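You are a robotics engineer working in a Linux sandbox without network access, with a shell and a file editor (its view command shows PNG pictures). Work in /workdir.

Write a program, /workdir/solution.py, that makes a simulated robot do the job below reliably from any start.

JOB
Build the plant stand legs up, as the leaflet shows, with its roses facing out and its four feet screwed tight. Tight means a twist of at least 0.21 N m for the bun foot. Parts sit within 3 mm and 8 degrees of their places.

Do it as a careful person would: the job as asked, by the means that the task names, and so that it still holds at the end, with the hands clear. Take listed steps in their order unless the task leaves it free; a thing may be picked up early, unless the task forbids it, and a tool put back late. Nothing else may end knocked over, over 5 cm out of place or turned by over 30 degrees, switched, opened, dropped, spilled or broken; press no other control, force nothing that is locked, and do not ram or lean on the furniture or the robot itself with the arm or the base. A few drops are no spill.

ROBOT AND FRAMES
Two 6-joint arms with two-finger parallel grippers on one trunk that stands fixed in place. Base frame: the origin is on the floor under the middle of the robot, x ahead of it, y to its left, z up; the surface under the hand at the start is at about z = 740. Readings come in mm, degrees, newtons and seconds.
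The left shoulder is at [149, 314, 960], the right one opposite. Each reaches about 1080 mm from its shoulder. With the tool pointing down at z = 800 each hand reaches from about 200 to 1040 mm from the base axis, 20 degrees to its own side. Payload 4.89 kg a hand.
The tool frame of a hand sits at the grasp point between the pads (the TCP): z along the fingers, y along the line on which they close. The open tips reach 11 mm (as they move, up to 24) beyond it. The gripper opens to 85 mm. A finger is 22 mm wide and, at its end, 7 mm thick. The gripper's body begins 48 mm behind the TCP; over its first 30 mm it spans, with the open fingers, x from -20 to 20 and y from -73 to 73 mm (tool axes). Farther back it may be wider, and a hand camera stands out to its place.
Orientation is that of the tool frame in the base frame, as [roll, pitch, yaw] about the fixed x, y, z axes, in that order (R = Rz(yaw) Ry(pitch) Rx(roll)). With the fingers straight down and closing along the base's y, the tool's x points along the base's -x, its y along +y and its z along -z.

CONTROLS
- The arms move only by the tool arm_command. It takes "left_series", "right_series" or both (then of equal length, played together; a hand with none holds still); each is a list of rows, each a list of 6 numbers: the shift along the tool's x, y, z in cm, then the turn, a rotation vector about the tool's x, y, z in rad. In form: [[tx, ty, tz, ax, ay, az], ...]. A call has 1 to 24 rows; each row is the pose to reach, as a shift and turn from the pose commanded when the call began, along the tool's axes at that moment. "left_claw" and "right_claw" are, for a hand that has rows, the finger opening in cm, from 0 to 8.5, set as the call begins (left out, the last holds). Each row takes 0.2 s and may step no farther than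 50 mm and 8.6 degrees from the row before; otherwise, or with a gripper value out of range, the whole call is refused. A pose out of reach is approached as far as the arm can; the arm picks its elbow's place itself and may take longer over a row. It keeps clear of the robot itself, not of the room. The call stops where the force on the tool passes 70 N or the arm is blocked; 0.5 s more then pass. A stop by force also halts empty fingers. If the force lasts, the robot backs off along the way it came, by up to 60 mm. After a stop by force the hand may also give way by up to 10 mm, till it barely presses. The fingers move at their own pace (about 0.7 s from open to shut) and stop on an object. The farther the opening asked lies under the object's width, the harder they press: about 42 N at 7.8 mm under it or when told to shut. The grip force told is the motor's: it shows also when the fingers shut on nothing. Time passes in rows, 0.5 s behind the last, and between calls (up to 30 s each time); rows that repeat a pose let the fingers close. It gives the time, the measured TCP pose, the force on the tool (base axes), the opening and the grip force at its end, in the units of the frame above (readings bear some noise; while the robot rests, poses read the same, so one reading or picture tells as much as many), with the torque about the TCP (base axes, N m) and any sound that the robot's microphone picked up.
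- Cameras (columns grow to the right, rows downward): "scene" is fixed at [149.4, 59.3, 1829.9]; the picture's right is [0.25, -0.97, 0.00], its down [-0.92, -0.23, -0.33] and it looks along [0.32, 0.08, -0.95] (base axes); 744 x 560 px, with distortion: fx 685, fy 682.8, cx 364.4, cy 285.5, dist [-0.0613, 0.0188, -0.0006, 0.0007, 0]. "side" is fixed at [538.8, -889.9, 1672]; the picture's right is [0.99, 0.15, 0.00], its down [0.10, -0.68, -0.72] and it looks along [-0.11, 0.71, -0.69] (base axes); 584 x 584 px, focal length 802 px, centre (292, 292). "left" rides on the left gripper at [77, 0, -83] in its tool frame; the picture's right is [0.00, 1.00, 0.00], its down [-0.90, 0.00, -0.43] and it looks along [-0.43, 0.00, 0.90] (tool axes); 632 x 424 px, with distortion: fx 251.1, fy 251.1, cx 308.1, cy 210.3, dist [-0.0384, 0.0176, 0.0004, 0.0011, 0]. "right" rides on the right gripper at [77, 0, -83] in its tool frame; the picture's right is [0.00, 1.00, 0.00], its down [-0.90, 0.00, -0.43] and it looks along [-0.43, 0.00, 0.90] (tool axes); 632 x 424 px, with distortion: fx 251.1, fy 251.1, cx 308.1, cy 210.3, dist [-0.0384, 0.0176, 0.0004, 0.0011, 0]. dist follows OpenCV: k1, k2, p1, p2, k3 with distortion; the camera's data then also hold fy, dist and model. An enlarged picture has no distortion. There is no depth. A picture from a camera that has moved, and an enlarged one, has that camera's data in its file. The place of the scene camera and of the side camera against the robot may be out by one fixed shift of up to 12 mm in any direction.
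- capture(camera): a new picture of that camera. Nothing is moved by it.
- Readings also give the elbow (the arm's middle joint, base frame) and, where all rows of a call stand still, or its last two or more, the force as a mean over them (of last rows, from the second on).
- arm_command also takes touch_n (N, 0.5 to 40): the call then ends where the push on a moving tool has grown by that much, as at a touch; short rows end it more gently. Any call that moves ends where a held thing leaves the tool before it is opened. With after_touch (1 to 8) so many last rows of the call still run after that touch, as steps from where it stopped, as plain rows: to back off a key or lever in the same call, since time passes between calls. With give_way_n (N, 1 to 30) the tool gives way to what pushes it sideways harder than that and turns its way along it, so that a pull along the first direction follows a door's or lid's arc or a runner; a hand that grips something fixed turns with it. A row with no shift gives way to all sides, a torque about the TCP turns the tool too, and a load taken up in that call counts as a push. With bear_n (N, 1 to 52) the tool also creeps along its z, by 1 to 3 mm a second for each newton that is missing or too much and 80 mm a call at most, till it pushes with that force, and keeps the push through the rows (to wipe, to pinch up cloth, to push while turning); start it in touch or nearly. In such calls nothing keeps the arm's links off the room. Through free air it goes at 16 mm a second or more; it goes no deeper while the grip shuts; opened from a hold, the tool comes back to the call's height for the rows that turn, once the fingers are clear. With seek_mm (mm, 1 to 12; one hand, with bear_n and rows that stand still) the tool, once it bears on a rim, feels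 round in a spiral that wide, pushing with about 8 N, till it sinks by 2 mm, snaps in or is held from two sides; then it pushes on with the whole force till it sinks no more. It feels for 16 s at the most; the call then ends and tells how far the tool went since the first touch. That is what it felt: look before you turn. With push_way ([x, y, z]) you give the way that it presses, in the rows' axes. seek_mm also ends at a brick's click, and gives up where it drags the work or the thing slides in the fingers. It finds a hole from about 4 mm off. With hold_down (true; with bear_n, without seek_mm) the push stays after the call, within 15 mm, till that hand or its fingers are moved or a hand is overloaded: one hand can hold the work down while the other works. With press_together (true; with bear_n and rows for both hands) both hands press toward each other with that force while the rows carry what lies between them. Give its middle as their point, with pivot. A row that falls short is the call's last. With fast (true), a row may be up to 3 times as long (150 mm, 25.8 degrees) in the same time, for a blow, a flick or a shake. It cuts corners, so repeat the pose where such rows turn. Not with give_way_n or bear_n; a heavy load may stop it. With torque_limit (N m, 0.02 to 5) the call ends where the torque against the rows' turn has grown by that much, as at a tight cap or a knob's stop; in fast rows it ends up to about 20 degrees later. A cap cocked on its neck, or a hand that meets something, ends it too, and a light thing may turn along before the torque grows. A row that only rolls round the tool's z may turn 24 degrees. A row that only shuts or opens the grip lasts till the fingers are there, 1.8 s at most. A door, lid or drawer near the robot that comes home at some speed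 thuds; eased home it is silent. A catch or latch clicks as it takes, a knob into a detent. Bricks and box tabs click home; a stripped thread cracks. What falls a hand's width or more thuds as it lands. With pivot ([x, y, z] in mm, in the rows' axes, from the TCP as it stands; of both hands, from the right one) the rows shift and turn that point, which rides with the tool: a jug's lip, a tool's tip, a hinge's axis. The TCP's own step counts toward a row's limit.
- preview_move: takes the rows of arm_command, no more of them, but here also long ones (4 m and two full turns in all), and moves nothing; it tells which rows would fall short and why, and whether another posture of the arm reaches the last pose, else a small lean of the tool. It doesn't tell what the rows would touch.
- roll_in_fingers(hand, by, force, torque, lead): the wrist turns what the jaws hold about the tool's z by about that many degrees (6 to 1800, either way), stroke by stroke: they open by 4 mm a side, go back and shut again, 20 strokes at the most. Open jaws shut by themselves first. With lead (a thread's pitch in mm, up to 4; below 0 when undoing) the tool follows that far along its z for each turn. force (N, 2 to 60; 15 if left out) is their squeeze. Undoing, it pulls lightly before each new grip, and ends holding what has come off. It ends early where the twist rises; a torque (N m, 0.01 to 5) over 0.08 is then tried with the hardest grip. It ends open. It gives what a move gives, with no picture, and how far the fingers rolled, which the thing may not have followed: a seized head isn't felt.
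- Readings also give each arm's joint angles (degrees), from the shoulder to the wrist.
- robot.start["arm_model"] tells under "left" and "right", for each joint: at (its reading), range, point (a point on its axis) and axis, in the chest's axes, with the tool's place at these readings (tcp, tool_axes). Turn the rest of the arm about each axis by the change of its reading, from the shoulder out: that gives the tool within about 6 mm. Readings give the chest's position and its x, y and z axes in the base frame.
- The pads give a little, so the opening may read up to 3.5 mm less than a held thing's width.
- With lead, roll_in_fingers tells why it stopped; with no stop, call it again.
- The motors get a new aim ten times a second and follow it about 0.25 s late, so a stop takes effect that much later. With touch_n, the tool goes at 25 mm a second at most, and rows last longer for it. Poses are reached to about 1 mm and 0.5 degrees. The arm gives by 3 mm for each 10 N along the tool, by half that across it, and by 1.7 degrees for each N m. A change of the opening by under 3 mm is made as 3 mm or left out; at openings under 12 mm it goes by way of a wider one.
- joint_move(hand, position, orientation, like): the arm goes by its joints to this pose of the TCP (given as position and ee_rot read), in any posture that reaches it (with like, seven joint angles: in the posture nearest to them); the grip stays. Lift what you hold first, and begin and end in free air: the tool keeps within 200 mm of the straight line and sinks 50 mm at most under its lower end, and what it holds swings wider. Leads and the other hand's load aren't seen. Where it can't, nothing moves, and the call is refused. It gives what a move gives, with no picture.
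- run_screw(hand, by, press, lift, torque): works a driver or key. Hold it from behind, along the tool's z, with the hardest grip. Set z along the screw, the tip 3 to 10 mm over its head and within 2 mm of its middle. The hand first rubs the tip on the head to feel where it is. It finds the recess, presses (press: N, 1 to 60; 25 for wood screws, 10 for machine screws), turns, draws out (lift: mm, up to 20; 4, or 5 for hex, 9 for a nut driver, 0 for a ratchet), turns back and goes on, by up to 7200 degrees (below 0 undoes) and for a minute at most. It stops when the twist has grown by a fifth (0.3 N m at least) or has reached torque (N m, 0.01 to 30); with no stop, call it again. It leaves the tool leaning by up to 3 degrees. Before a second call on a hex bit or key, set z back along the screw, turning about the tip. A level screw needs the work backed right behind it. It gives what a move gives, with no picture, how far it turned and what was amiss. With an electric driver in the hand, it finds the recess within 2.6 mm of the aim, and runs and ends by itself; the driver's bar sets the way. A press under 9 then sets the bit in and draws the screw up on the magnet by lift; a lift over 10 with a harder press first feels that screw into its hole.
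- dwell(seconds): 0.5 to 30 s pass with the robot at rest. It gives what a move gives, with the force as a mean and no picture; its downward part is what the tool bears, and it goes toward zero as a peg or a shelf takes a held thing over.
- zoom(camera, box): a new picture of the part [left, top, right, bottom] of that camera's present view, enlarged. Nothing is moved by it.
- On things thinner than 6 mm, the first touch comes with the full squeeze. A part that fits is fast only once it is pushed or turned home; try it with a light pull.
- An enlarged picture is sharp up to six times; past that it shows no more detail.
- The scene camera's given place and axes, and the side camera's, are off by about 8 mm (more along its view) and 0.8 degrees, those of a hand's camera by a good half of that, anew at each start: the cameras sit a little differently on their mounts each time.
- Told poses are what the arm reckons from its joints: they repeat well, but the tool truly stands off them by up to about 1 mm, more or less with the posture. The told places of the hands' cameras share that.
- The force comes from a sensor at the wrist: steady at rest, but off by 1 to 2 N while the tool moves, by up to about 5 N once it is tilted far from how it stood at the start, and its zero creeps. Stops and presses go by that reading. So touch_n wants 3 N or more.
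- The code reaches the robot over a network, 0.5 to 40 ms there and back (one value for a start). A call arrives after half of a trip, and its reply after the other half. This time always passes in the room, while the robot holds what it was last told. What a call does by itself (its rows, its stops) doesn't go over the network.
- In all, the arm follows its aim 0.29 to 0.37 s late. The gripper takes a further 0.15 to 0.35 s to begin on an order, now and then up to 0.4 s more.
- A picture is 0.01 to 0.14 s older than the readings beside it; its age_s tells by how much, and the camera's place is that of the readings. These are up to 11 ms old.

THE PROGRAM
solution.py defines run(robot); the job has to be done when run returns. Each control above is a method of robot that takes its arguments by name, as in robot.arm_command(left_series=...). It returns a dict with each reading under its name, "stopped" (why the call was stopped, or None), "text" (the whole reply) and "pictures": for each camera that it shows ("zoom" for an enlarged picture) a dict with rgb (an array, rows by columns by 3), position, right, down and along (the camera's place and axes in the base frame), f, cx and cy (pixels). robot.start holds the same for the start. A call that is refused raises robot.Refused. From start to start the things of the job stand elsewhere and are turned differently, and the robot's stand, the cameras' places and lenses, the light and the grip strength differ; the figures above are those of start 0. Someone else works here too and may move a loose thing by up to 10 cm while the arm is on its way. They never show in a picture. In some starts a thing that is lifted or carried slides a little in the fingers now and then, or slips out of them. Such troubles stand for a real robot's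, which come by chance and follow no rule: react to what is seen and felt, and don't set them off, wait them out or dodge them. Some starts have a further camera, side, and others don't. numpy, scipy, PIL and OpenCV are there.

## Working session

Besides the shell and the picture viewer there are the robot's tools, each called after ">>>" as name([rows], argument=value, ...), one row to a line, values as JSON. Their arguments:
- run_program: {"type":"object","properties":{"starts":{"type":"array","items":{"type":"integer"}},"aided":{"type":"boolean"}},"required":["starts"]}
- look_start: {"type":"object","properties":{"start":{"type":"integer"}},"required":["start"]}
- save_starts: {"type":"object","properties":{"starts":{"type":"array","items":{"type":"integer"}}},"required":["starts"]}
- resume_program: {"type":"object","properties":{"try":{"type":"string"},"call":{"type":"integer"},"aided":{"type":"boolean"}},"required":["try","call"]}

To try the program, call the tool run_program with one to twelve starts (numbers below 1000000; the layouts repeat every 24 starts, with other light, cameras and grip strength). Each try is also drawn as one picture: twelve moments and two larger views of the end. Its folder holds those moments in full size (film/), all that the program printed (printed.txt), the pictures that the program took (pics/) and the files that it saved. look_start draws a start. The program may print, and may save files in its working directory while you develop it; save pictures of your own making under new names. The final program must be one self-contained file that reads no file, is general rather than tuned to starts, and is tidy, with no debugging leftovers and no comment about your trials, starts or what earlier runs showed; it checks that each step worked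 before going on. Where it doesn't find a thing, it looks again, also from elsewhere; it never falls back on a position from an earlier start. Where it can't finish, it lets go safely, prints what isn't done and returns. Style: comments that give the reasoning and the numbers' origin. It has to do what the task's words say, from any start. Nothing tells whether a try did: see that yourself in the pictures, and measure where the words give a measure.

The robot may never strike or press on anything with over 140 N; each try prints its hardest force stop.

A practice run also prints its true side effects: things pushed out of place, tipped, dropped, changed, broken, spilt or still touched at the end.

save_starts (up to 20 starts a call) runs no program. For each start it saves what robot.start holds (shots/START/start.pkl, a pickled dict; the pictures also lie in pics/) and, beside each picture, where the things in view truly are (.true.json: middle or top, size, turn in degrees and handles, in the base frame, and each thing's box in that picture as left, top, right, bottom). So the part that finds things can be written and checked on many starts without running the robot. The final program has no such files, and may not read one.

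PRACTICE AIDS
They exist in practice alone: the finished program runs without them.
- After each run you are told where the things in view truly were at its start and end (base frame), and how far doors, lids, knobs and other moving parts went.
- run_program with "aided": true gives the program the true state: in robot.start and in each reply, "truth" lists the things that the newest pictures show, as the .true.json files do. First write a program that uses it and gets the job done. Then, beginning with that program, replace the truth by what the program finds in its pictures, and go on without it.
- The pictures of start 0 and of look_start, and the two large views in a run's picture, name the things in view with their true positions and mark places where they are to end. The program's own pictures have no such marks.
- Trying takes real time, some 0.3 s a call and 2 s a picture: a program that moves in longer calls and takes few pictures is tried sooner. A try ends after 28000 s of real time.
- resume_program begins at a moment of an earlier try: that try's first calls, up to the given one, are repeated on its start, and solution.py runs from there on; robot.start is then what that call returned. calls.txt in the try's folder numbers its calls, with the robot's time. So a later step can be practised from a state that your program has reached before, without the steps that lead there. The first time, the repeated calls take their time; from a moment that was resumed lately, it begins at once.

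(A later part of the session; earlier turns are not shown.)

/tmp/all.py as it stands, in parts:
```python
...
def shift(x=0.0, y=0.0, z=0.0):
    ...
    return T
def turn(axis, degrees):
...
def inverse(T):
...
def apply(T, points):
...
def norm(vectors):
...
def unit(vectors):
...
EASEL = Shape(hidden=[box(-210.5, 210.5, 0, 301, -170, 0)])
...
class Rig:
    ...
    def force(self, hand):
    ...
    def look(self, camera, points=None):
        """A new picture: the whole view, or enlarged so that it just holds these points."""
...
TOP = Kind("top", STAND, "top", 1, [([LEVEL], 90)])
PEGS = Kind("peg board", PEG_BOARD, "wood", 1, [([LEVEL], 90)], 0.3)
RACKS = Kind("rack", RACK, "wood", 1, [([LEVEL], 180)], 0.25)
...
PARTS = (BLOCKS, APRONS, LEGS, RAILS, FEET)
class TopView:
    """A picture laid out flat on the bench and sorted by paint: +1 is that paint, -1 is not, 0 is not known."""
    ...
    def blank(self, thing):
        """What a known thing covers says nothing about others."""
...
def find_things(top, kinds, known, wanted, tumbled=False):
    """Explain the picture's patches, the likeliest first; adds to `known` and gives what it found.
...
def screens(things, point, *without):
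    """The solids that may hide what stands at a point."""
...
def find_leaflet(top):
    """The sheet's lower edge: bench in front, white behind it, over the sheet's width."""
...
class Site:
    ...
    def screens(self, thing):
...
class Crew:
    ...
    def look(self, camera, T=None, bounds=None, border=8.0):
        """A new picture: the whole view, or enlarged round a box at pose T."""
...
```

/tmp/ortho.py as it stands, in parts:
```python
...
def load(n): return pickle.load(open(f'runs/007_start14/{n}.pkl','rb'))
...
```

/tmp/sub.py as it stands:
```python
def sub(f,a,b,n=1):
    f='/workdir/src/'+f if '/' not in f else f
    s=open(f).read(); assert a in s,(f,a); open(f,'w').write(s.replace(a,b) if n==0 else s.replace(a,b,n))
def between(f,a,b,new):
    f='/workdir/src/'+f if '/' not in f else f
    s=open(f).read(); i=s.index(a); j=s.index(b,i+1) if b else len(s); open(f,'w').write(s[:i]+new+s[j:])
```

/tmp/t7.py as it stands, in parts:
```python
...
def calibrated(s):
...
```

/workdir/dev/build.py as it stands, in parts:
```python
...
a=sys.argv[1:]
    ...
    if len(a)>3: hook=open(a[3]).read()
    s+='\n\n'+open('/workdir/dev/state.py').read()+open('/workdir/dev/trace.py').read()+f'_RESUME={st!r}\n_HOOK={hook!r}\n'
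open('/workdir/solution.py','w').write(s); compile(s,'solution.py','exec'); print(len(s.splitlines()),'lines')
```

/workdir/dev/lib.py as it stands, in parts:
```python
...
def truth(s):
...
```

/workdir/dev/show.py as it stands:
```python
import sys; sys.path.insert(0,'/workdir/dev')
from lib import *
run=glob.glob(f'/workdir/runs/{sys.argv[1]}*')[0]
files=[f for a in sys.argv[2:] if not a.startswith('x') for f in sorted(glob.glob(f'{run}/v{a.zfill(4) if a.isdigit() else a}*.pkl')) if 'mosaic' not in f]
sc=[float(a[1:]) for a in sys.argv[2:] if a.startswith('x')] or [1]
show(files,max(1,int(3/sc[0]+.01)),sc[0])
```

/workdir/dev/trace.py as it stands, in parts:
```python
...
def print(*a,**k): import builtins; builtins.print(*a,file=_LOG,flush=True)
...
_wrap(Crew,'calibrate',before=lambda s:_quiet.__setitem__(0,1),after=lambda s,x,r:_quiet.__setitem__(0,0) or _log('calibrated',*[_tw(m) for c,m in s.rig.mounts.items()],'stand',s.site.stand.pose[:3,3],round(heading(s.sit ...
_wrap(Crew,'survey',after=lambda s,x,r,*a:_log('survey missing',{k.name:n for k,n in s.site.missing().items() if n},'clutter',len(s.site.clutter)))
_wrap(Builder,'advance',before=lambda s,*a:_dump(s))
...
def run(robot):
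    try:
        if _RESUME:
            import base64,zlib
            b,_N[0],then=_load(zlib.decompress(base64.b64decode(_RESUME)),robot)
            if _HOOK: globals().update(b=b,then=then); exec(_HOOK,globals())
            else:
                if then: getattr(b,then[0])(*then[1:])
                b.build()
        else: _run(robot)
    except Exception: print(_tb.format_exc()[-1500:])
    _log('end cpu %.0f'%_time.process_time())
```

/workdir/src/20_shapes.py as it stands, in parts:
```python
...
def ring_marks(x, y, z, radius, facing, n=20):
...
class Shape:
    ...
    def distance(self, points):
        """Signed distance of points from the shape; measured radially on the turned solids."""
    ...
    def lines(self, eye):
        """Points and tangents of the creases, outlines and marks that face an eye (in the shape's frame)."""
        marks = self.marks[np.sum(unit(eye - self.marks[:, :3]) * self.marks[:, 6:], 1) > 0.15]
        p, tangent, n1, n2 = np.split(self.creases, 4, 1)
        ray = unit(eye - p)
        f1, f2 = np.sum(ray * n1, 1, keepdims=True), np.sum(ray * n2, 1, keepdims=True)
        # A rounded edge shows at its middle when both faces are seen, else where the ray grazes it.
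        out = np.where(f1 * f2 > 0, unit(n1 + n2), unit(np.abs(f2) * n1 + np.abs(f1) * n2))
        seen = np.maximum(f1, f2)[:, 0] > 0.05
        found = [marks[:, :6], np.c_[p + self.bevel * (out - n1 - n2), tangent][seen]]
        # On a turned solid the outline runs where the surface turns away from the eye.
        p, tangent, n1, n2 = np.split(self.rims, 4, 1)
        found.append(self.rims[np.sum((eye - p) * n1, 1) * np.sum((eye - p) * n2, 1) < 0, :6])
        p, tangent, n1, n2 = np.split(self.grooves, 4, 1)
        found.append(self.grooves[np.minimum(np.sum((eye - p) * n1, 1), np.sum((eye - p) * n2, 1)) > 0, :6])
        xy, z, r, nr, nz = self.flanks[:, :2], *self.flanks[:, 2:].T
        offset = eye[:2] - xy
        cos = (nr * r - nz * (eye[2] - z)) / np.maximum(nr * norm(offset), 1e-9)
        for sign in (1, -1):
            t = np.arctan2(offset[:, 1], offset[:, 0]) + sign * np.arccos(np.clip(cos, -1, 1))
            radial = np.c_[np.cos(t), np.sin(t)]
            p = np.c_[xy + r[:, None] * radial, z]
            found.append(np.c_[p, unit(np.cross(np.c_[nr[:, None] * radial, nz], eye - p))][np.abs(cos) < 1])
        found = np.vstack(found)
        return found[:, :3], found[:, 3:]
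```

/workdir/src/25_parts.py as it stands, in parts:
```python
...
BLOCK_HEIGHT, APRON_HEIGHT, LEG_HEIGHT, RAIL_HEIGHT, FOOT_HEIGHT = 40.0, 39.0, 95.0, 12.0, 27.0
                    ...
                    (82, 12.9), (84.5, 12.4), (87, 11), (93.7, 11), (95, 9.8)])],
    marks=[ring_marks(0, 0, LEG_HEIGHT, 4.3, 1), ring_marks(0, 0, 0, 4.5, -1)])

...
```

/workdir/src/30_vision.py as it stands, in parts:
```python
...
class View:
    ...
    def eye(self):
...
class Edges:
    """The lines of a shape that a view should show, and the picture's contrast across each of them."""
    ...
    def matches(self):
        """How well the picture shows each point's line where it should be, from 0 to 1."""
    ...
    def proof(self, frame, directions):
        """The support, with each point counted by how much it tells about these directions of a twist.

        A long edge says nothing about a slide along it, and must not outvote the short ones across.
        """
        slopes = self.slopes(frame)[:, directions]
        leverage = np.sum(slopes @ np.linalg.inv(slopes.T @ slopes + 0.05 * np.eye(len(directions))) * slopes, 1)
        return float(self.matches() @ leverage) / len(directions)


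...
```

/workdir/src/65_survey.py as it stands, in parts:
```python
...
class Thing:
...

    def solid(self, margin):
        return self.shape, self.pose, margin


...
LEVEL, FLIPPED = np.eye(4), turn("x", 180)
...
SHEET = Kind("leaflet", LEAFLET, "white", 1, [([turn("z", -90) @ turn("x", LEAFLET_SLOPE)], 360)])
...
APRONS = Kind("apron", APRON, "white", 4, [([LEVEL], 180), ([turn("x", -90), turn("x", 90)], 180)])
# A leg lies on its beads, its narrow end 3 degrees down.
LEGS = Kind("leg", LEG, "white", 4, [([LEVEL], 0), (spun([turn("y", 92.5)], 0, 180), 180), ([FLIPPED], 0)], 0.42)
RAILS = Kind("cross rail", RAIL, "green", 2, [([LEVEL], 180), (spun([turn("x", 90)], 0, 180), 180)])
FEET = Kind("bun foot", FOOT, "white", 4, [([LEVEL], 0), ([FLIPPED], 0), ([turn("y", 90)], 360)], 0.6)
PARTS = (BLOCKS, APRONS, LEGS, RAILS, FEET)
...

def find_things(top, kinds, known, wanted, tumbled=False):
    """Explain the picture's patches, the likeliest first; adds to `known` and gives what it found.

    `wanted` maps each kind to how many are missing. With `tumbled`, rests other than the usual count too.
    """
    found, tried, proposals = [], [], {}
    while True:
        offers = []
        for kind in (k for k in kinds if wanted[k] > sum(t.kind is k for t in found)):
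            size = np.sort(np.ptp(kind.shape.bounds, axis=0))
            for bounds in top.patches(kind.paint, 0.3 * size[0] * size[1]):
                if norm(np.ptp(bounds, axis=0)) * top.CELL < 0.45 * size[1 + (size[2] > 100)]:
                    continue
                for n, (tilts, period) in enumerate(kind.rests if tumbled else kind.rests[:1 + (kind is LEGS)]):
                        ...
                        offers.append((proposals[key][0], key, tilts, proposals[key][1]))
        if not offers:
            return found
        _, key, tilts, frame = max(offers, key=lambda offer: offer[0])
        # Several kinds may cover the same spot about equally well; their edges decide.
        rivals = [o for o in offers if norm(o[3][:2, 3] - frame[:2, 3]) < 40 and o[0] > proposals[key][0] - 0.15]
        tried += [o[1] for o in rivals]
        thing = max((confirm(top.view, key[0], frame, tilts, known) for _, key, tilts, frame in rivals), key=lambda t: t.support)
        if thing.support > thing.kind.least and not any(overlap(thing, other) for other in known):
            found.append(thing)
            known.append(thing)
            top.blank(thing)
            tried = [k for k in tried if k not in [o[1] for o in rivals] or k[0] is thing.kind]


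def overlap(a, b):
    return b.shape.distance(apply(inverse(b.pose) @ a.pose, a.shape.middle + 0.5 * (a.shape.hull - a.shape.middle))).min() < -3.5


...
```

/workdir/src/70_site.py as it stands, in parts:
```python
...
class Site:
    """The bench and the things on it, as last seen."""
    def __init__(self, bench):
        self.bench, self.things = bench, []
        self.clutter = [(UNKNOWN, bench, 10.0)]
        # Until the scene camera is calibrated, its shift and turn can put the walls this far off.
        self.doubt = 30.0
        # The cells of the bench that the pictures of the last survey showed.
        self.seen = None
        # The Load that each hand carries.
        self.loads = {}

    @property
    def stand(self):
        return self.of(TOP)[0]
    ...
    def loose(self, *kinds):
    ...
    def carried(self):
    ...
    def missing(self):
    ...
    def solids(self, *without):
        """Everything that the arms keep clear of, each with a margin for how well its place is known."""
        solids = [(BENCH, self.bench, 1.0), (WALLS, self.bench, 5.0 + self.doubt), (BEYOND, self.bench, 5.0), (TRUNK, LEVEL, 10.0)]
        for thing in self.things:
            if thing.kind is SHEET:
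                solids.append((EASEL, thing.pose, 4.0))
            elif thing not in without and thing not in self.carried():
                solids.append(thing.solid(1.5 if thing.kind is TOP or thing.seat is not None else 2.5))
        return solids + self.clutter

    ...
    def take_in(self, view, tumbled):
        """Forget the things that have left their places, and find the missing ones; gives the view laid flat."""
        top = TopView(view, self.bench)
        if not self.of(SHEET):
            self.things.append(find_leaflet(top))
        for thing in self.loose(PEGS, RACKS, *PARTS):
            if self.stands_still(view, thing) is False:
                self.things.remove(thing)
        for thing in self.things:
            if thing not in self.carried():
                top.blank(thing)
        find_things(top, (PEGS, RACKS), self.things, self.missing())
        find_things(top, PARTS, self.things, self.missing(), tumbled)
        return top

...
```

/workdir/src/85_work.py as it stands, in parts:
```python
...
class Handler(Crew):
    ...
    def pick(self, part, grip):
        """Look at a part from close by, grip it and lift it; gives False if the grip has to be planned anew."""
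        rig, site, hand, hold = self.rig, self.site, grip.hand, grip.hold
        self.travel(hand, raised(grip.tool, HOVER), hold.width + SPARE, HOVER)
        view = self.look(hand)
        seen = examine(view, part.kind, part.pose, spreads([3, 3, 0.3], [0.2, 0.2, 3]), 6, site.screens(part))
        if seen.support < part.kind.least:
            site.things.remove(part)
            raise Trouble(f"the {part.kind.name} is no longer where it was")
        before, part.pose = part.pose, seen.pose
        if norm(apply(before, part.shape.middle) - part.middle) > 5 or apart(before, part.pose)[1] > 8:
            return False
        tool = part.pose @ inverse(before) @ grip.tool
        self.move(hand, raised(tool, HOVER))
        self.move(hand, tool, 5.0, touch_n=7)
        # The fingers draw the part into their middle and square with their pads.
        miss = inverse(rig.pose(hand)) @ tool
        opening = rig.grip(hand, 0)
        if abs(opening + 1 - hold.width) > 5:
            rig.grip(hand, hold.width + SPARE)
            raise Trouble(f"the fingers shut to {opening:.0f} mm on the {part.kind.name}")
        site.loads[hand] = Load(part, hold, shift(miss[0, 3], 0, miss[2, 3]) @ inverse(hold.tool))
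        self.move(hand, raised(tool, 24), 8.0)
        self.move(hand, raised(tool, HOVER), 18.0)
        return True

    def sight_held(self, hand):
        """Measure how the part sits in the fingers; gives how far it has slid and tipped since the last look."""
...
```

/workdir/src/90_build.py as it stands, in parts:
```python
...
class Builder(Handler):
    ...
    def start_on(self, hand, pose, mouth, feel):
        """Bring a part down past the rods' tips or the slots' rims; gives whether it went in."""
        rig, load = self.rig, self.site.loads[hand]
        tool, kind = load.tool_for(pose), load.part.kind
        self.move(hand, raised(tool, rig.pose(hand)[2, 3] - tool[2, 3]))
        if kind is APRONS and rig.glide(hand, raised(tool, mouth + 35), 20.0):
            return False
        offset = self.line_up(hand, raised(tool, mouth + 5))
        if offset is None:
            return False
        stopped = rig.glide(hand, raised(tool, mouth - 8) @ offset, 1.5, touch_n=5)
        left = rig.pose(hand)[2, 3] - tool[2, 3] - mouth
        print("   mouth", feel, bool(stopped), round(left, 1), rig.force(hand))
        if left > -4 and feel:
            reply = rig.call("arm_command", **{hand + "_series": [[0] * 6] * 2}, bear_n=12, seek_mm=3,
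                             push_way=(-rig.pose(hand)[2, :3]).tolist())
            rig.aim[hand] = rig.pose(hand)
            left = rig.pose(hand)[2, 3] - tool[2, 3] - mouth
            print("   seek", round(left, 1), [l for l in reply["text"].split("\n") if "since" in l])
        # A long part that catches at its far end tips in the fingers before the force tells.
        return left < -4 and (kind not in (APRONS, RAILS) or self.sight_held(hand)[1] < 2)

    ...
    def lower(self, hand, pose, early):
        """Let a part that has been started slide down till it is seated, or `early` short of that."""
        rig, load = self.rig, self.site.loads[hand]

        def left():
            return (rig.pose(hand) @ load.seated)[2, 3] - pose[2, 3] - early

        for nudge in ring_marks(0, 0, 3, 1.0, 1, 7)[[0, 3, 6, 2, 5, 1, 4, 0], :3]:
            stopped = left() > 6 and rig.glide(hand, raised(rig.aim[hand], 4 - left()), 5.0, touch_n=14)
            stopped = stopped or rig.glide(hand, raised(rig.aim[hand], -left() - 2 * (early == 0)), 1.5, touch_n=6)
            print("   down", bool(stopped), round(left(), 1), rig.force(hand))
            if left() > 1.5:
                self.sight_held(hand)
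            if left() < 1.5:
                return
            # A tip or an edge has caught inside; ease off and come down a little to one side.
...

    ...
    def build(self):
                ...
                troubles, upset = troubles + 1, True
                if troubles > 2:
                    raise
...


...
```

View /workdir/pics/m.png

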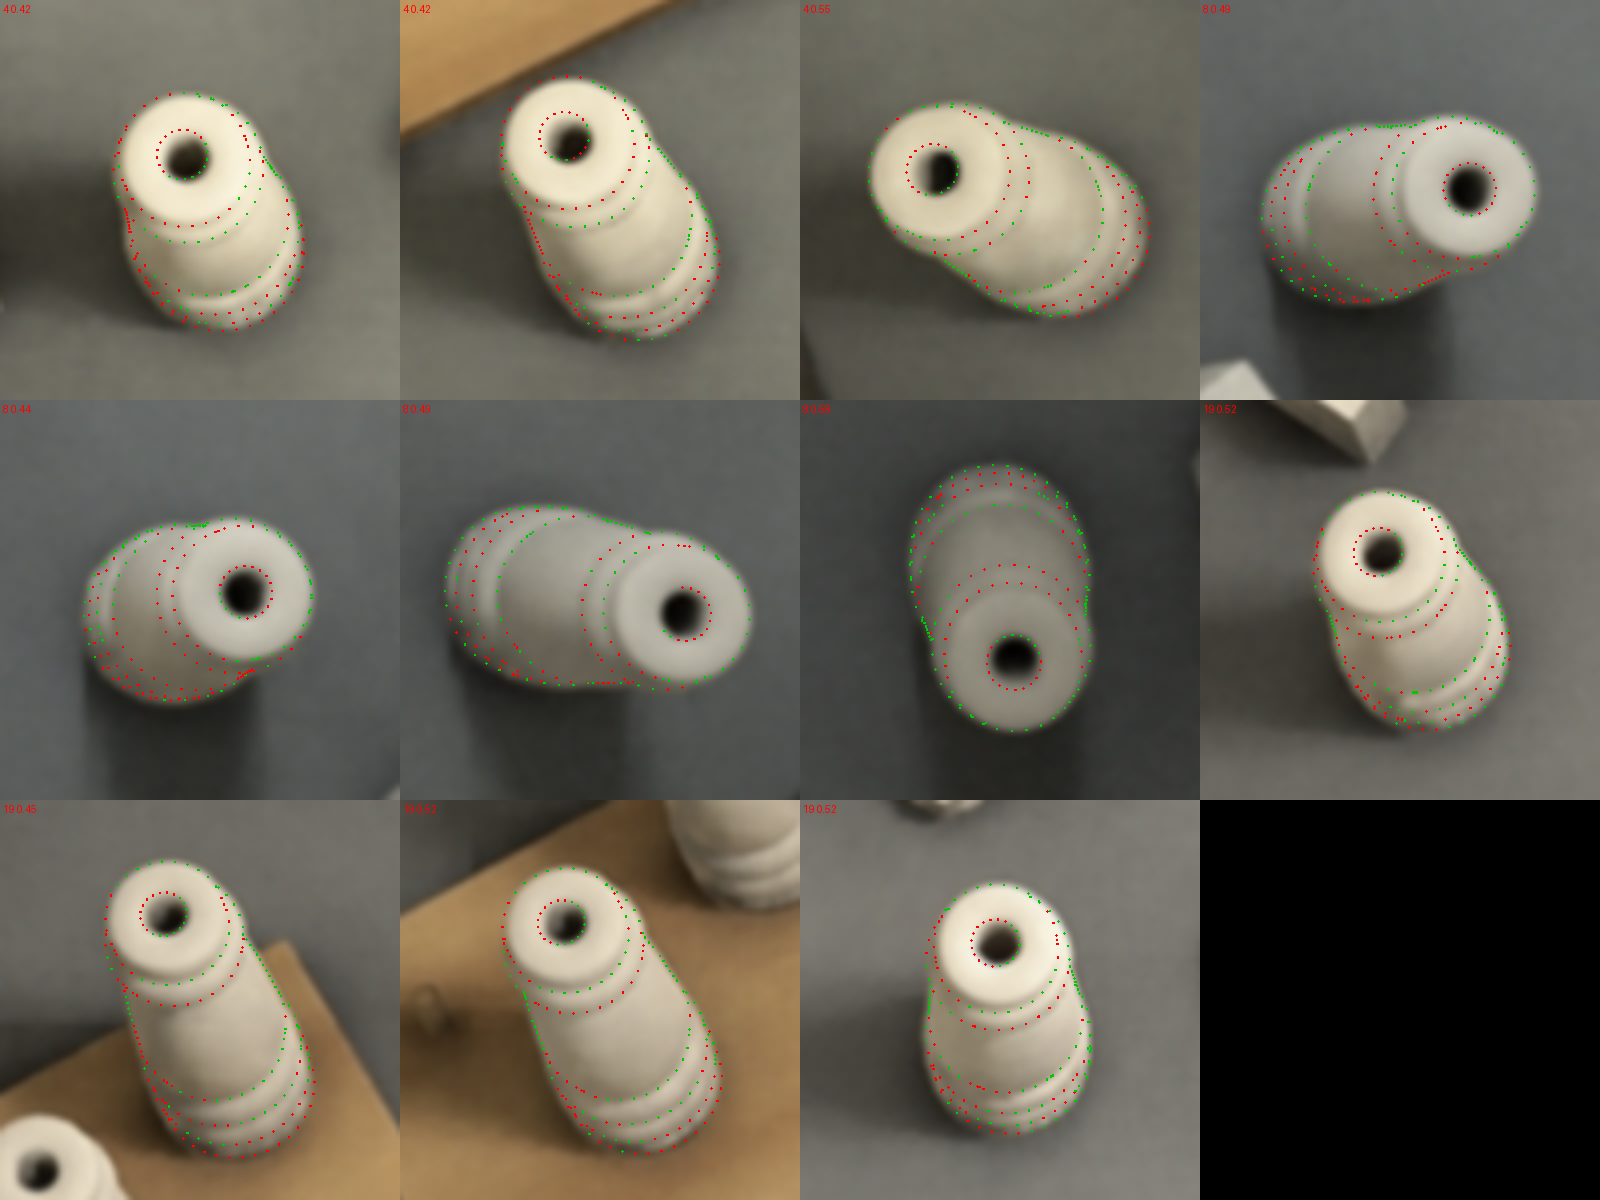

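```bash
cd /workdir; cat > /tmp/e2.py <<'E'
import sys; sys.path.insert(0,'/tmp')
from sub import *
between('20_shapes.py','''        # On a turned solid the outline runs''','''        found = np.vstack(found)''','''        p, tangent, n1, n2 = np.split(self.grooves, 4, 1)
        found.append(self.grooves[np.minimum(np.sum((eye - p) * n1, 1), np.sum((eye - p) * n2, 1)) > 0, :6])
        # On a turned solid the outline runs where the surface turns away from the eye.
        p, tangent, n1, n2 = np.split(self.rims, 4, 1)
        outline = [self.rims[np.sum((eye - p) * n1, 1) * np.sum((eye - p) * n2, 1) < 0, :6]]
        xy, z, r, nr, nz = self.flanks[:, :2], *self.flanks[:, 2:].T
        offset = eye[:2] - xy
        cos = (nr * r - nz * (eye[2] - z)) / np.maximum(nr * norm(offset), 1e-9)
        for sign in (1, -1):
            t = np.arctan2(offset[:, 1], offset[:, 0]) + sign * np.arccos(np.clip(cos, -1, 1))
            radial = np.c_[np.cos(t), np.sin(t)]
            p = np.c_[xy + r[:, None] * radial, z]
            outline.append(np.c_[p, unit(np.cross(np.c_[nr[:, None] * radial, nz], eye - p))][np.abs(cos) < 1])
        outline = np.vstack(outline)
        if not len(self.boxes):
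            # A bead hardly shows against the same part's paint behind it.
            beyond = outline[:, None, :3] + unit(outline[:, None, :3] - eye) * np.arange(4, 90, 4.0)[:, None]
            outline = outline[self.distance(beyond).min(1) > -0.4]
        found.append(outline)
''')
sub('25_parts.py','ring_marks(0, 0, LEG_HEIGHT, 4.3, 1), ring_marks(0, 0, 0, 4.5, -1)','ring_marks(0, 0, LEG_HEIGHT, 3.9, 1), ring_marks(0, 0, 0, 3.9, -1)')
sub('30_vision.py','''        return float(self.matches() @ leverage) / len(directions)''','''        return float(self.matches() @ leverage) / max(leverage.sum(), 2)''')
E
python3 /tmp/e2.py; cat > /tmp/a4.py <<'E'
import sys; sys.path.insert(0,'/workdir/dev'); sys.path.insert(0,'/tmp')
from t7 import *
for s in S:
    rig,v,m,b,st=calibrated(s)
    top=TopView(m,b); known=[find_leaflet(top),st]; top.blank(known[0]); top.blank(st); W={k:k.count+3 for k in (TOP,PEGS,RACKS)+PARTS}; W[PEGS]=W[RACKS]=1
    find_things(top,[PEGS,RACKS],known,W)
    for k in PARTS: k.least=0.3
    find_things(top,PARTS,known,W,True)
    tr=np.array([t['centre'] for t in truth(s)])
    out=[]
    for k in PARTS:
        out.append(k.name[-4:]+' '+' '.join('%s%d/%d'%('' if norm(tr-x.middle).min()<12 else '*',100*x.support,100*Edges(m,x.shape,x.pose,1.2,screens(known,x.middle,x)).proof(shift(*x.middle),[0,1,5])) for x in known if x.kind is k))
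    print(s,' | '.join(out))
E
python3 /tmp/a4.py
```

```text
0 lock 92/90 95/94 88/90 93/93 | pron 90/83 83/80 74/82 77/73 | leg 94/94 90/89 87/86 79/72 | rail 63/61 65/64 | foot *96/96 *98/98 98/98 *93/93 *34/36 *38/35 *47/50
1 lock 91/90 93/92 91/89 96/95 | pron 57/66 *36/34 60/71 65/70 68/72 | leg 74/72 77/76 77/75 | rail 62/62 62/61 | foot *100/99 100/99 *100/99 *100/99 *47/50 *30/31 *48/46
4 lock 93/92 88/85 88/87 89/88 | pron 69/70 77/73 56/57 74/78 | leg 62/58 66/67 51/48 49/47 | rail 78/71 68/65 | foot *96/96 98/98 *96/96 *100/99 *36/31 *44/44 *55/58
5 lock 88/88 88/87 93/92 90/90 *34/36 | pron 87/78 90/83 86/85 *48/52 *52/43 *64/53 *55/45 | leg 69/69 68/67 63/62 81/80 *37/46 | rail 72/68 66/66 | foot 100/99 *100/99 *97/97 *100/99 *46/45 *38/38 *34/32
6 lock 82/84 89/88 83/84 90/88 | pron 70/73 76/78 75/77 *34/32 55/56 *45/35 | leg 66/69 69/67 83/82 68/69 | rail 83/75 70/68 | foot 100/99 *95/95 *100/99 *92/92 *62/51 *41/40 *44/55
8 lock 96/95 94/92 79/82 81/79 | pron 75/70 81/77 *49/39 76/75 70/73 | leg 77/76 74/73 71/70 73/72 | rail 85/79 66/65 | foot *100/99 *99/99 *100/99 98/98 *53/57
10 lock 91/89 97/97 100/100 86/88 | pron 78/80 99/99 80/81 *38/37 *30/24 76/79 | leg 77/76 86/85 86/85 79/76 | rail 94/93 89/88 | foot *98/98 *100/99 100/99 *100/99 *40/40 *55/57 *34/38
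17 lock 94/95 86/88 94/94 84/86 *34/32 | pron 99/99 88/93 87/92 *30/31 63/63 | leg 82/81 92/90 94/95 96/97 | rail 99/99 99/99 | foot 96/96 *95/95 *97/97 *97/97 *43/46 *47/53 *41/41
19 lock 93/93 87/87 95/95 89/89 | pron 79/78 67/69 74/73 *35/32 68/68 | leg 65/61 55/54 64/66 68/67 *46/46 | rail 83/81 85/84 | foot *42/39 *96/96 *100/99 95/94 *93/93 *45/43 *30/28
21 lock 92/94 97/97 81/83 86/87 *44/48 *30/29 | pron 83/84 84/84 82/84 64/65 | leg 80/71 75/70 | rail 89/89 69/70 | foot *80/79 *87/87 91/91 *89/88 *46/55 *48/59 *44/47
23 lock 96/95 85/81 91/91 100/100 | pron 93/93 79/80 91/91 81/76 | leg 76/72 81/80 66/70 74/72 | rail 79/77 77/76 | foot *93/93 *89/89 *100/99 91/91 *34/27 *46/53 *48/47
```

```bash
cd /workdir; cat > /tmp/e3.py <<'E'
import sys; sys.path.insert(0,'/tmp')
from sub import *
sub('65_survey.py','''    def solid(self, margin):
        return self.shape, self.pose, margin''','''    def solid(self, margin):
        return EASEL if self.kind is SHEET else self.shape, self.pose, margin''')
sub('65_survey.py','''    return b.shape.distance(apply(inverse(b.pose) @ a.pose, a.shape.middle + 0.5 * (a.shape.hull - a.shape.middle))).min() < -3.5''',
'''    shape, T, _ = b.solid(0.0)
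    return shape.distance(apply(inverse(T) @ a.pose, a.shape.middle + 0.5 * (a.shape.hull - a.shape.middle))).min() < -3.5''')
sub('65_survey.py','([FLIPPED], 0)], 0.42)','([FLIPPED], 0)], 0.48)')
sub('65_survey.py','([turn("y", 90)], 360)], 0.6)','([turn("y", 90)], 360)], 0.66)')
sub('65_survey.py','def find_things(top, kinds, known, wanted, tumbled=False):','def find_things(top, kinds, known, wanted, tumbled=False, refuted=()):')
sub('65_survey.py','''    `wanted` maps each kind to how many are missing. With `tumbled`, rests other than the usual count too.
''','''    `wanted` maps each kind to how many are missing. With `tumbled`, rests other than the usual count too.
    `refuted` are things that a closer look has not borne out.
''')
sub('65_survey.py','''        if thing.support > thing.kind.least and not any(overlap(thing, other) for other in known):''',
'''        least = thing.kind.least + 0.25 * any(t.kind is thing.kind and norm(t.middle - thing.middle) < 12 for t in refuted)
        if thing.support > least and not any(overlap(thing, other) for other in known):''')
sub('70_site.py','''        self.loads = {}
''','''        self.loads = {}
        # Things that were not there when a hand came for them.
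        self.refuted = []
''')
sub('70_site.py','''            if thing.kind is SHEET:
                solids.append((EASEL, thing.pose, 4.0))
            elif thing not in without and thing not in self.carried():
                solids.append(thing.solid(1.5 if thing.kind is TOP or thing.seat is not None else 2.5))''',
'''            if thing not in without and thing not in self.carried():
                solids.append(thing.solid(1.5 if thing.kind is TOP or thing.seat is not None else 4.0 if thing.kind is SHEET else 2.5))''')
sub('70_site.py','self.missing(), tumbled)','self.missing(), tumbled, self.refuted)')
sub('85_work.py','''        view = self.look(hand)
        seen = examine''','''        view = self.look(hand, part.pose, part.shape.bounds, 22)
        seen = examine''')
sub('85_work.py','''            site.things.remove(part)
''','''            site.things.remove(part)
            site.refuted.append(part)
''')
sub('90_build.py','''        print("   mouth", feel, bool(stopped), round(left, 1), rig.force(hand))''','''        print("   mouth", feel, bool(stopped), round(left, 1), rig.force(hand), 100 * np.array(rig.reading[hand + "_torque"]))''')
sub('90_build.py','''(kind not in (APRONS, RAILS) or self.sight_held(hand)[1] < 2)''','''(kind is not RAILS or self.sight_held(hand)[1] < 2)''')
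sub('90_build.py','''            if left() > 1.5:
                self.sight_held(hand)''','''            if left() > 1.5 and load.part.kind is not APRONS:
                self.sight_held(hand)''')
sub('90_build.py','if troubles > 2:','if troubles > 4:')
sub('/workdir/dev/trace.py',"""'clutter',len(s.site.clutter)))""","""'clutter',len(s.site.clutter),*['%s%s'%(k.name.split()[-1][:3],[int(100*t.support) for t in s.site.loose(k)]) for k in (TOP,SHEET,PEGS,RACKS)+PARTS]))""")
sub('/workdir/dev/trace.py',"if _RESUME:\n","if _RESUME:\n            Site.refuted=[]\n")
E
python3 /tmp/e3.py; python3 /tmp/t7.py 2>&1 | grep -v '^ ' | cut -c60-420; python3 dev/build.py t 016 170
```

```text
 'rack': [0.72], 'block': [0.92, 0.95, 0.89, 0.94], 'apron': [0.91, 0.84, 0.75, 0.78], 'leg': [0.95, 0.9, 0.87, 0.79], ' rail': [0.63, 0.66], ' foot': [0.96, 0.99, 0.94, 0.99]}
 'rack': [0.77], 'block': [0.91, 0.94, 0.92, 0.96], 'apron': [0.57, 0.6, 0.65, 0.68], 'leg': [0.74, 0.78, 0.77, 0.67], ' rail': [0.63, 0.63], ' foot': [1.0, 1.0, 1.0, 1.0]}
'rack': [0.57], 'block': [0.93, 0.88, 0.89, 0.9], 'apron': [0.69, 0.78, 0.57, 0.75], 'leg': [0.63, 0.66, 0.51, 0.5], ' rail': [0.78, 0.69], ' foot': [0.96, 0.99, 0.96, 1.0]}
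 'rack': [0.64], 'block': [0.88, 0.88, 0.93, 0.9], 'apron': [0.88, 0.91, 0.86, 0.69], 'leg': [0.7, 0.69, 0.63, 0.82], ' rail': [0.72, 0.67], ' foot': [1.0, 1.0, 1.0, 0.98]}
 'rack': [0.47], 'block': [0.83, 0.9, 0.83, 0.91], 'apron': [0.7, 0.77, 0.76, 0.55], 'leg': [0.66, 0.69, 0.83, 0.68], ' rail': [0.84, 0.71], ' foot': [1.0, 0.95, 1.0, 0.93]}
'rack': [0.52], 'block': [0.97, 0.95, 0.8, 0.81], 'apron': [0.75, 0.81, 0.77, 0.7], 'leg': [0.78, 0.74, 0.72, 0.73], ' rail': [0.85, 0.67], ' foot': [1.0, 1.0, 1.0, 0.99]}
 'rack': [0.49], 'block': [0.91, 0.98, 1.0, 0.86], 'apron': [0.79, 0.99, 0.81, 0.77], 'leg': [0.78, 0.86, 0.87, 0.8], ' rail': [0.95, 0.9], ' foot': [1.0, 0.99, 1.0, 1.0]}
, 'rack': [0.62], 'block': [0.95, 0.87, 0.94, 0.85], 'apron': [1.0, 0.89, 0.88, 0.63], 'leg': [0.82, 0.93, 0.94, 0.97], ' rail': [1.0, 0.99], ' foot': [0.95, 0.96, 0.98, 0.98]}
, 'rack': [0.5], 'block': [0.94, 0.87, 0.95, 0.89], 'apron': [0.8, 0.67, 0.75, 0.68], 'leg': [0.66, 0.55, 0.65, 0.68], ' rail': [0.83, 0.85], ' foot': [0.96, 1.0, 0.95, 0.94]}
, 'rack': [0.36], 'block': [0.92, 0.98, 0.82, 0.87], 'apron': [0.84, 0.84, 0.83, 0.65], 'leg': [0.8, 0.76, 0.75, 0.67], ' rail': [0.9, 0.69], ' foot': [0.8, 0.88, 0.89, 0.92]}
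, 'rack': [0.6], 'block': [0.97, 0.86, 0.92, 1.0], 'apron': [0.94, 0.8, 0.92, 0.81], 'leg': [0.76, 0.82, 0.66, 0.74], ' rail': [0.8, 0.77], ' foot': [0.94, 0.89, 1.0, 0.92]}
/workdir/runs/016_start5/state0170.pkl
2283 lines
```

>>> resume_program(try="016_start5", call=170)

```text
start 5: the program ran to its end; ended at 843 s after 447 calls; force stops 0; side effects: stand foot is still touched; picture: runs/019_start5/film.png
truly, at the start (base frame, mm): stand top middle [702.0, 240.0, 828.0], turned -88.0 degrees; corner block middle [503.0, 253.0, 760.0], turned -82.0 degrees; rose apron middle [491.0, 37.0, 760.0], turned 80.0 degrees; turned leg middle [705.0, 380.0, 787.0], turned -171.0 degrees; corner block middle [624.0, 451.0, 760.0], turned 17.0 degrees; rose apron middle [640.0, 60.0, 766.0], turned -100.0 degrees; turned leg middle [517.0, 475.0, 787.0], turned -51.0 degrees; corner block middle [562.0, 390.0, 760.0], turned 32.0 degrees; rose apron middle [708.0, 48.0, 766.0], turned -100.0 degrees; turned leg middle [714.0, 475.0, 796.0], turned 165.0 degrees; corner block middle [505.0, 323.0, 760.0], turned -73.0 degrees; rose apron middle [777.0, 35.0, 766.0], turned -100.0 degrees; turned leg middle [881.0, 521.0, 787.0], turned -90.0 degrees; cross rail middle [727.0, -68.0, 746.0], turned 4.0 degrees; cross rail middle [729.0, -152.0, 746.0], turned -9.0 degrees; bun foot middle [744.0, 595.0, 753.0], turned 155.0 degrees
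truly, at the end (base frame, mm): stand top middle [702.0, 240.0, 828.0], turned -88.0 degrees; corner block middle [628.0, 309.0, 776.0], turned -91.0 degrees; rose apron middle [700.0, 312.0, 776.0], turned -178.0 degrees; turned leg middle [771.0, 314.0, 843.0], turned -169.0 degrees; corner block middle [632.0, 165.0, 776.0], turned 2.0 degrees; rose apron middle [705.0, 165.0, 776.0], turned 2.0 degrees; turned leg middle [632.0, 165.0, 843.0], turned -73.0 degrees; corner block middle [776.0, 170.0, 776.0], turned 92.0 degrees; rose apron middle [628.0, 237.0, 776.0], turned -88.0 degrees; turned leg middle [776.0, 170.0, 843.0], turned 150.0 degrees; corner block middle [772.0, 314.0, 776.0], turned -176.0 degrees; rose apron middle [776.0, 241.0, 776.0], turned 91.0 degrees; turned leg middle [628.0, 309.0, 843.0], turned -164.0 degrees; cross rail middle [703.0, 240.0, 897.0], turned -43.0 degrees; cross rail middle [703.0, 240.0, 897.0], turned 47.0 degrees; bun foot middle [744.0, 595.0, 753.0], turned 155.0 degrees
```

```bash
cd /workdir; grep -v 'fit BLOCK\|fit STAND' runs/019_start5/log.txt | cut -c1-220
```

```text
   1 c170 PICK apron [489.  37. 761.] left lean 0 cost 0.4
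   5 c172    fit APRON 0.92 [ 1.2  0.1  0.3 -0.2  0.  -0. ]
  24 c181    held 0.93 [ 2.8  0.2 -4.8 -1.2]
  27 c183    fit APRON 0.82 [-0.1 -0.2  0.1 -0.2  0.2  0. ]
   mouth False False -8.5 [ 0.1  0.2 -0.2] [-3.  5.  1.]
   down False -0.1 [-0.5  0.  -0.2]
  51 c203    fit APRON 1.00 [ 0.1 -1.5  0.3  0.  -0.  -0. ]
  52 c203 PICK apron [637.  59. 767.] left lean 0 cost 0.4
  56 c205    fit APRON 0.92 [ 0.7  0.7  0.2 -0.1  0.  -0.3]
  73 c214    held 0.96 [ 1.7 -0.1  0.  -0.4]
  75 c216    fit APRON 0.86 [ 0.1 -0.1 -0.8  0.1 -0.3 -0. ]
   mouth False False -8.5 [-0.4  0.   0.2] [-1. -9.  0.]
   down False -0.3 [-0.3  0.2  0.2]
  99 c236    fit APRON 1.00 [ 0.1 -0.8 -0.4  0.  -0.   0.4]
 100 c236 PICK apron [706.  47. 767.] left lean 0 cost 0.4
 104 c238    fit APRON 0.90 [ 1.   0.8  0.2 -0.1  0.  -0.3]
 114 c246    held 0.89 [-0.4 -1.4  0.6 -0.4]
 116 c248    fit APRON 0.90 [ 0.1 -0.1  0.  -0.  -0.3  0.1]
   mouth False False -8.6 [-0.1  0.1  0.1] [-2. -3. -1.]
   down False -0.1 [0.1 0.4 0.1]
 140 c262    fit APRON 1.00 [-0.7 -0.1  0.2 -0.  -0.   0. ]
 140 c262 PICK apron [775.  34. 767.] left lean 0 cost 0.4
 145 c264    fit APRON 0.96 [ 0.8  0.9  0.2 -0.1  0.  -0.1]
 162 c273    held 0.96 [0.2 0.9 0.7 0.1]
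 164 c275    fit APRON 0.90 [-0.2  0.2 -0.1 -0.1  0.7 -0.1]
   mouth False False -7.6 [ 0.2 -0.4  0.2] [ 4. -1. -2.]
   down False -0.5 [0.2 0.5 2.8]
 186 c295    fit APRON 1.00 [ 0.9 -0.3 -2.2  0.   0.  -0.5]
 187 c295 PICK leg [704. 378. 789.] left lean 0 cost 0.0
 190 c297    fit LEG 0.89 [-0.8  1.   0.1 -0.  -0.1 -0. ]
 200 c305    held 0.78 [-0.5  0.1  0.2 -0.4]
 200 c305    fit LEG 0.75 [-0.3  0.1  0.3  0.1  0.1 -0. ]
 202 c307    fit ROD 0.86 [-0.2 -0.  -0.  -0.   0.  -0. ]
   mouth False False -8.2 [0.3 0.2 0. ] [-3.  1. -1.]
   down False -0.1 [-0.7  0.2  3.8]
 221 c320    fit LEG 0.90 [-0.2 -0.8  0.9 -0.1 -0.2  0.2]
 222 c320 PICK leg [517. 474. 789.] left lean 0 cost 0.1
 225 c322    fit LEG 0.85 [-1.3  0.2  0.  -0.  -0.  -0. ]
 236 c330    held 0.79 [-0.7 -0.5 -0.2 -0. ]
 236 c330    fit LEG 0.77 [ 0.2 -0.1 -0.2  0.2  0.1 -0. ]
 238 c332    fit ROD 0.75 [-0.2 -0.1 -0.  -0.   0.  -0. ]
   mouth False False -7.6 [-0.2  0.3  0.1] [-6. -6. -1.]
   down False -0.5 [-0.6  0.4  3.9]
 258 c349    fit LEG 0.86 [-0.  -0.1  0.5  0.1 -0.1  0.1]
 259 c349 PICK leg [714. 474. 798.] left lean 45 cost 1.4
 263 c351    fit LEG 0.77 [-2.1  0.8  0.1  0.  -0.   0. ]
 276 c359    held 0.78 [-1.3 -0.1  2.2  2. ]
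 276 c359    fit LEG 0.82 [-0.1  0.   0.  -0.1 -0.2  0. ]
 278 c360 TROUBLE the stand is no longer where it was
the stand is no longer where it was
 297 c372 survey missing {} clutter 4 top[88] lea[81] boa[63] rac[67] blo[] apr[] leg[62] rai[79, 73] foo[100, 96, 100, 96]
 297 c372 set down at [ 545. -215.  741.]
 309 c375    held 0.70 [-0.4 -0.3  0.2 -0.5]
 309 c375    fit LEG 0.69 [-0.   0.  -0.  -0.1 -0.1 -0. ]
 322 c381 PICK leg [ 545. -215.  789.] left lean 0 cost 0.0
 326 c383    fit LEG 0.85 [ 1.2 -1.6  0.1 -0.1  0.1 -0. ]
 339 c391    held 0.78 [ 0.1 -0.2  0.3  0. ]
 339 c391    fit LEG 0.81 [-0.  -0.  -0.   0.1  0.   0. ]
 342 c393    fit ROD 0.73 [-0.1  0.2  0.  -0.   0.  -0. ]
   mouth False False -7.1 [-0.6  0.   0.3] [ -1. -11.  -2.]
   down False -0.2 [-0.1  0.1  2.6]
 366 c410    fit LEG 0.85 [-0.7 -0.4  0.8  0.  -0.   0. ]
 366 c410 PICK leg [881. 520. 788.] left lean 20 cost 0.9
 369 c412    fit LEG 0.83 [-1.2  0.8 -0.   0.   0.   0. ]
 381 c420    held 0.73 [ 0.2 -0.   1.2  0.2]
 381 c420    fit LEG 0.78 [ 0.1  0.  -0.1  0.4  0.1  0. ]
 383 c422    fit ROD 0.88 [ 0.1  0.1  0.  -0.  -0.  -0. ]
   mouth False False -8.3 [0.2 1.  0.1] [-3. 10. -4.]
   down True 0.3 [ 0.5 -0.1  1.4]
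 418 c439    fit LEG 0.90 [-0.4 -0.7  1.3 -0.  -0.   0. ]
 418 c439 PICK cross rail [725. -69. 747.] left lean 0 cost 0.2
 421 c441    fit RAIL 0.96 [ 0.9  0.6 -0.3 -0.   0.1 -0. ]
 435 c449    held 0.86 [-0.8 -0.7 -0.3  0.7]
 436 c450    fit RAIL 1.00 [-0.2 -0.2  0.4 -0.9 -0.9  0.1]
 437 c452    fit ROD 0.00 [-0.  0.  0.  0.  0.  0.]
 438 c453    fit ROD 0.80 [ 0.   0.4  0.  -0.  -0.   0. ]
   mouth False False -8.1 [-0.3 -0.1 -0.1] [ 2. -7.  2.]
 453 c463    held 0.86 [-0.   0.4  0.1  0.4]
 456 c464    fit RAIL 1.00 [ 0.1 -0.2  0.2 -0.3 -0.3 -0.1]
   down True 0.4 [-0.1  0.5  1.6]
 468 c471    fit RAIL 0.85 [-0.1 -0.4  0.3 -0.  -0.  -0.4]
 468 c471 PICK cross rail [ 727. -153.  747.] left lean -180 cost 0.1
 473 c473    fit RAIL 1.00 [ 1.4  0.9 -0.2  0.   0.  -0. ]
 490 c481    held 0.97 [ 0.4  0.7  0.3 -0.8]
 492 c482    fit RAIL 1.00 [-0.1  0.1  0.7  0.5 -0.4 -0. ]
 493 c484    fit ROD 0.97 [ 0.2  0.1  0.  -0.   0.  -0. ]
 494 c485    fit ROD 0.00 [0. 0. 0. 0. 0. 0.]
   mouth False False -8.0 [-0.2  0.1 -0.1] [ 0. -1.  2.]
 512 c495    held 0.99 [-0.1 -0.1 -0.4  0.5]
 516 c496    fit RAIL 1.00 [ 0.1  0.1  0.8  0.4 -0.4 -0. ]
   down True 2.0 [-0.7 -0.2  1. ]
 527 c499    held 1.00 [ 0.1  0.1  0.3 -0.1]
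 532 c500    fit RAIL 0.97 [ 0.3  0.3  0.7  0.4 -0.4 -0.1]
   down True 2.2 [-0.7  0.1  0.2]
 546 c503    held 0.98 [0.1 0.2 5.  4.7]
 551 c505    fit RAIL 0.95 [ 0.2  0.1  0.6  0.7 -0.6  0. ]
 557 c510    fit RAIL 0.91 [ 1.2  0.2 -0.3 -0.1  0.1 -0.1]
 558 c510 PICK bun foot [491. 405. 754.] left lean 0 cost 0.1
 561 c512    fit FOOT 0.97 [-0.7 -0.3  0.1 -0.   0.  -0. ]
 577 c520    held 1.00 [-0.7 -0.3 -0.1 -1.2]
 577 c520    fit FOOT 0.99 [ 0.  -0.  -0.  -0.6 -0.2 -0. ]
 580 c521 TROUBLE the stand is no longer where it was
the stand is no longer where it was
 597 c533 survey missing {} clutter 4 top[88] lea[81] boa[63] rac[67] blo[] apr[] leg[] rai[] foo[100, 96, 100]
 597 c533 set down at [636. -65. 741.]
 606 c536    held 0.95 [ 0.1 -0.4 -0.4  0. ]
 606 c536    fit FOOT 0.95 [-0.  -0.   0.  -0.1  0.1  0. ]
 620 c542 PICK bun foot [636. -65. 754.] left lean 0 cost 0.0
 621 c544    fit FOOT 0.95 [ 0.6 -0.8  0.1 -0.   0.  -0. ]
 633 c552    held 0.99 [ 0.2 -0.6  0.3 -0.6]
 633 c552    fit FOOT 0.99 [ 0.  -0.  -0.  -0.2  0.  -0. ]
 635 c553 TROUBLE the stand is no longer where it was
the stand is no longer where it was
 653 c565 survey missing {} clutter 4 top[88] lea[81] boa[63] rac[67] blo[] apr[] leg[] rai[] foo[100, 96, 100]
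 653 c565 set down at [636. -65. 741.]
 664 c568    held 0.93 [-0.4 -0.1 -0.5 -0.1]
 664 c568    fit FOOT 0.95 [-0.  -0.   0.  -0.1  0.  -0. ]
 678 c574 PICK bun foot [636. -65. 754.] left lean 0 cost 0.0
 680 c576    fit FOOT 0.96 [-0.7 -0.4  0.   0.   0.  -0. ]
 694 c584    held 1.00 [-0.3 -0.1 -0.7 -0.7]
 694 c584    fit FOOT 0.99 [-0.  -0.   0.1 -0.2 -0.1 -0. ]
 695 c585 TROUBLE the stand is no longer where it was
the stand is no longer where it was
 714 c597 survey missing {} clutter 5 top[88] lea[81] boa[63] rac[67] blo[] apr[] leg[] rai[] foo[100, 96, 100]
 714 c597 set down at [636. -65. 741.]
 725 c600    held 0.93 [ 0.1 -0.8 -0.  -0.2]
 725 c600    fit FOOT 0.94 [-0.   0.   0.  -0.1  0.  -0. ]
 737 c606 PICK bun foot [636. -65. 754.] left lean 0 cost 0.0
 739 c608    fit FOOT 0.95 [ 0.2 -0.1  0.1 -0.   0.  -0. ]
 754 c616    held 0.98 [ 0.1 -0.5 -0.2 -1. ]
 754 c616    fit FOOT 0.98 [-0.1 -0.   0.1 -0.2 -0.1 -0. ]
 756 c617 TROUBLE the stand is no longer where it was
the stand is no longer where it was
Traceback (most recent call last):
  File "solution.py", line 2278, in run
    b.build()
    ~~~~~~~^^
  File "solution.py", line 2155, in build
    self.advance(*step)
    ~~~~~~~~~~~~^^^^^^^
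  File "solution.py", line 2236, in g
    r=f(self,*a,**k)
  File "solution.py", line 2137, in advance
    self.put_on(part, put, seat)
    ~~~~~~~~~~~^^^^^^^^^^^^^^^^^
  File "solution.py", line 2236, in g
    r=f(self,*a,**k)
  File "solution.py", line 2060, in put_on
    pose = self.take_aim(hand, seat, spin, high)
  File "solution.py", line 2018, in take_aim
    self.sight_stand(hand)
    ~~~~~~~~~~~~~~~~^^^^^^
  File "solution.py", line 1970, in sight_stand
    raise Trouble("the stand is no longer where it was")
<run_path>.Trouble: the stand is no longer where it was

 756 c617 end cpu 50
```

View /workdir/runs/019_start5/film.png

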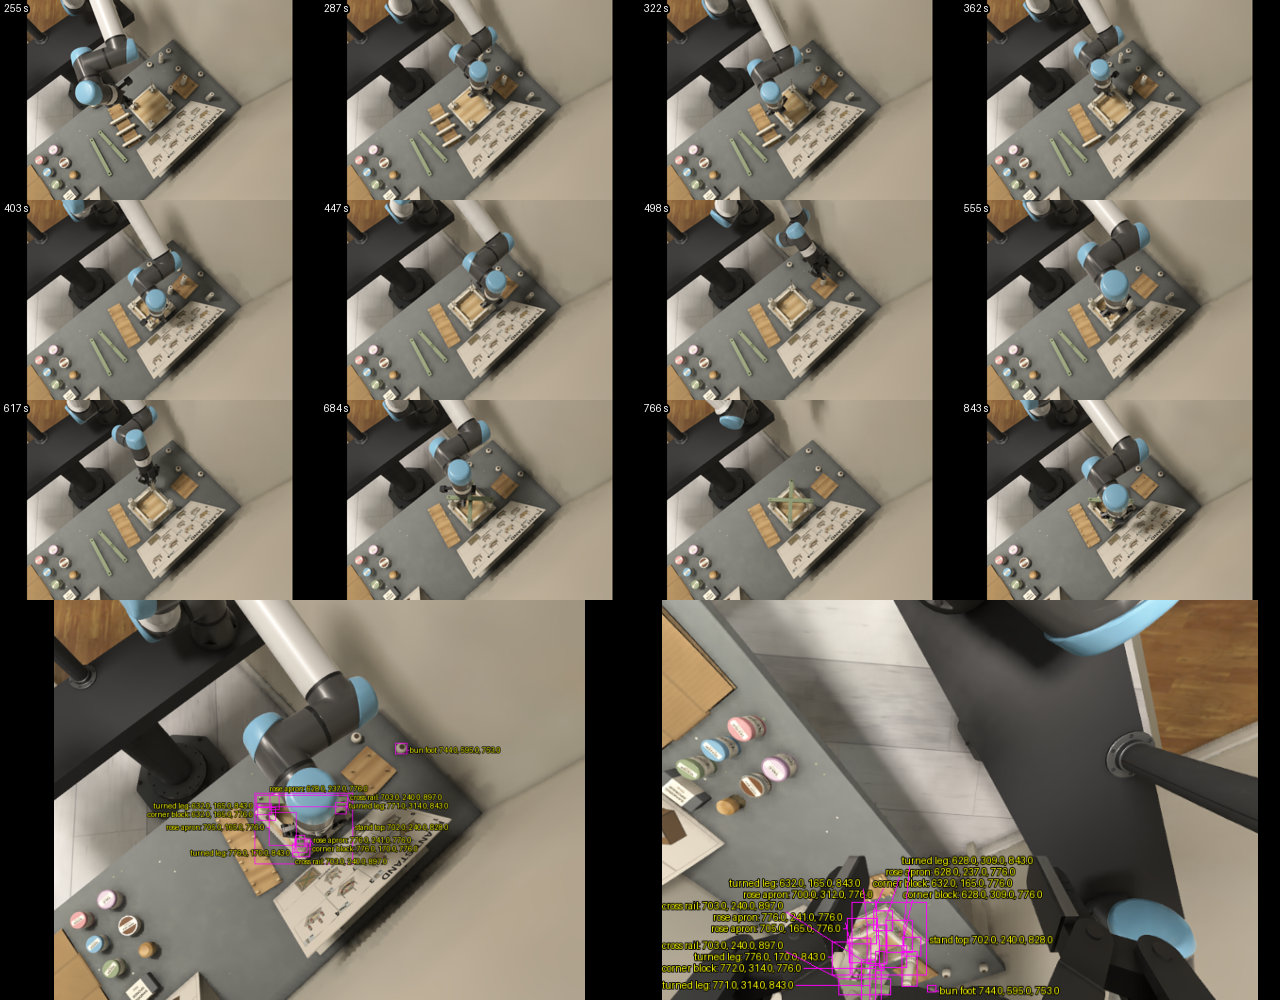

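```bash
cd /workdir; grep 'fit STAND' runs/019_start5/log.txt | awk '{print $2,$5}' | tr '\n' ' '; python3 dev/show.py 019 360 521 553 451 452 499 503 509 510
```

```text
c184 0.81 c202 0.70 c217 0.80 c235 0.77 c249 0.73 c261 0.69 c276 0.72 c294 0.57 c306 0.70 c319 0.58 c331 0.71 c348 0.78 c360 0.37 c392 0.70 c409 0.80 c421 0.75 c438 0.69 c451 0.74 c470 0.75 c483 0.71 c509 0.78 c521 0.41 c553 0.50 c585 0.36 c617 0.34 
```

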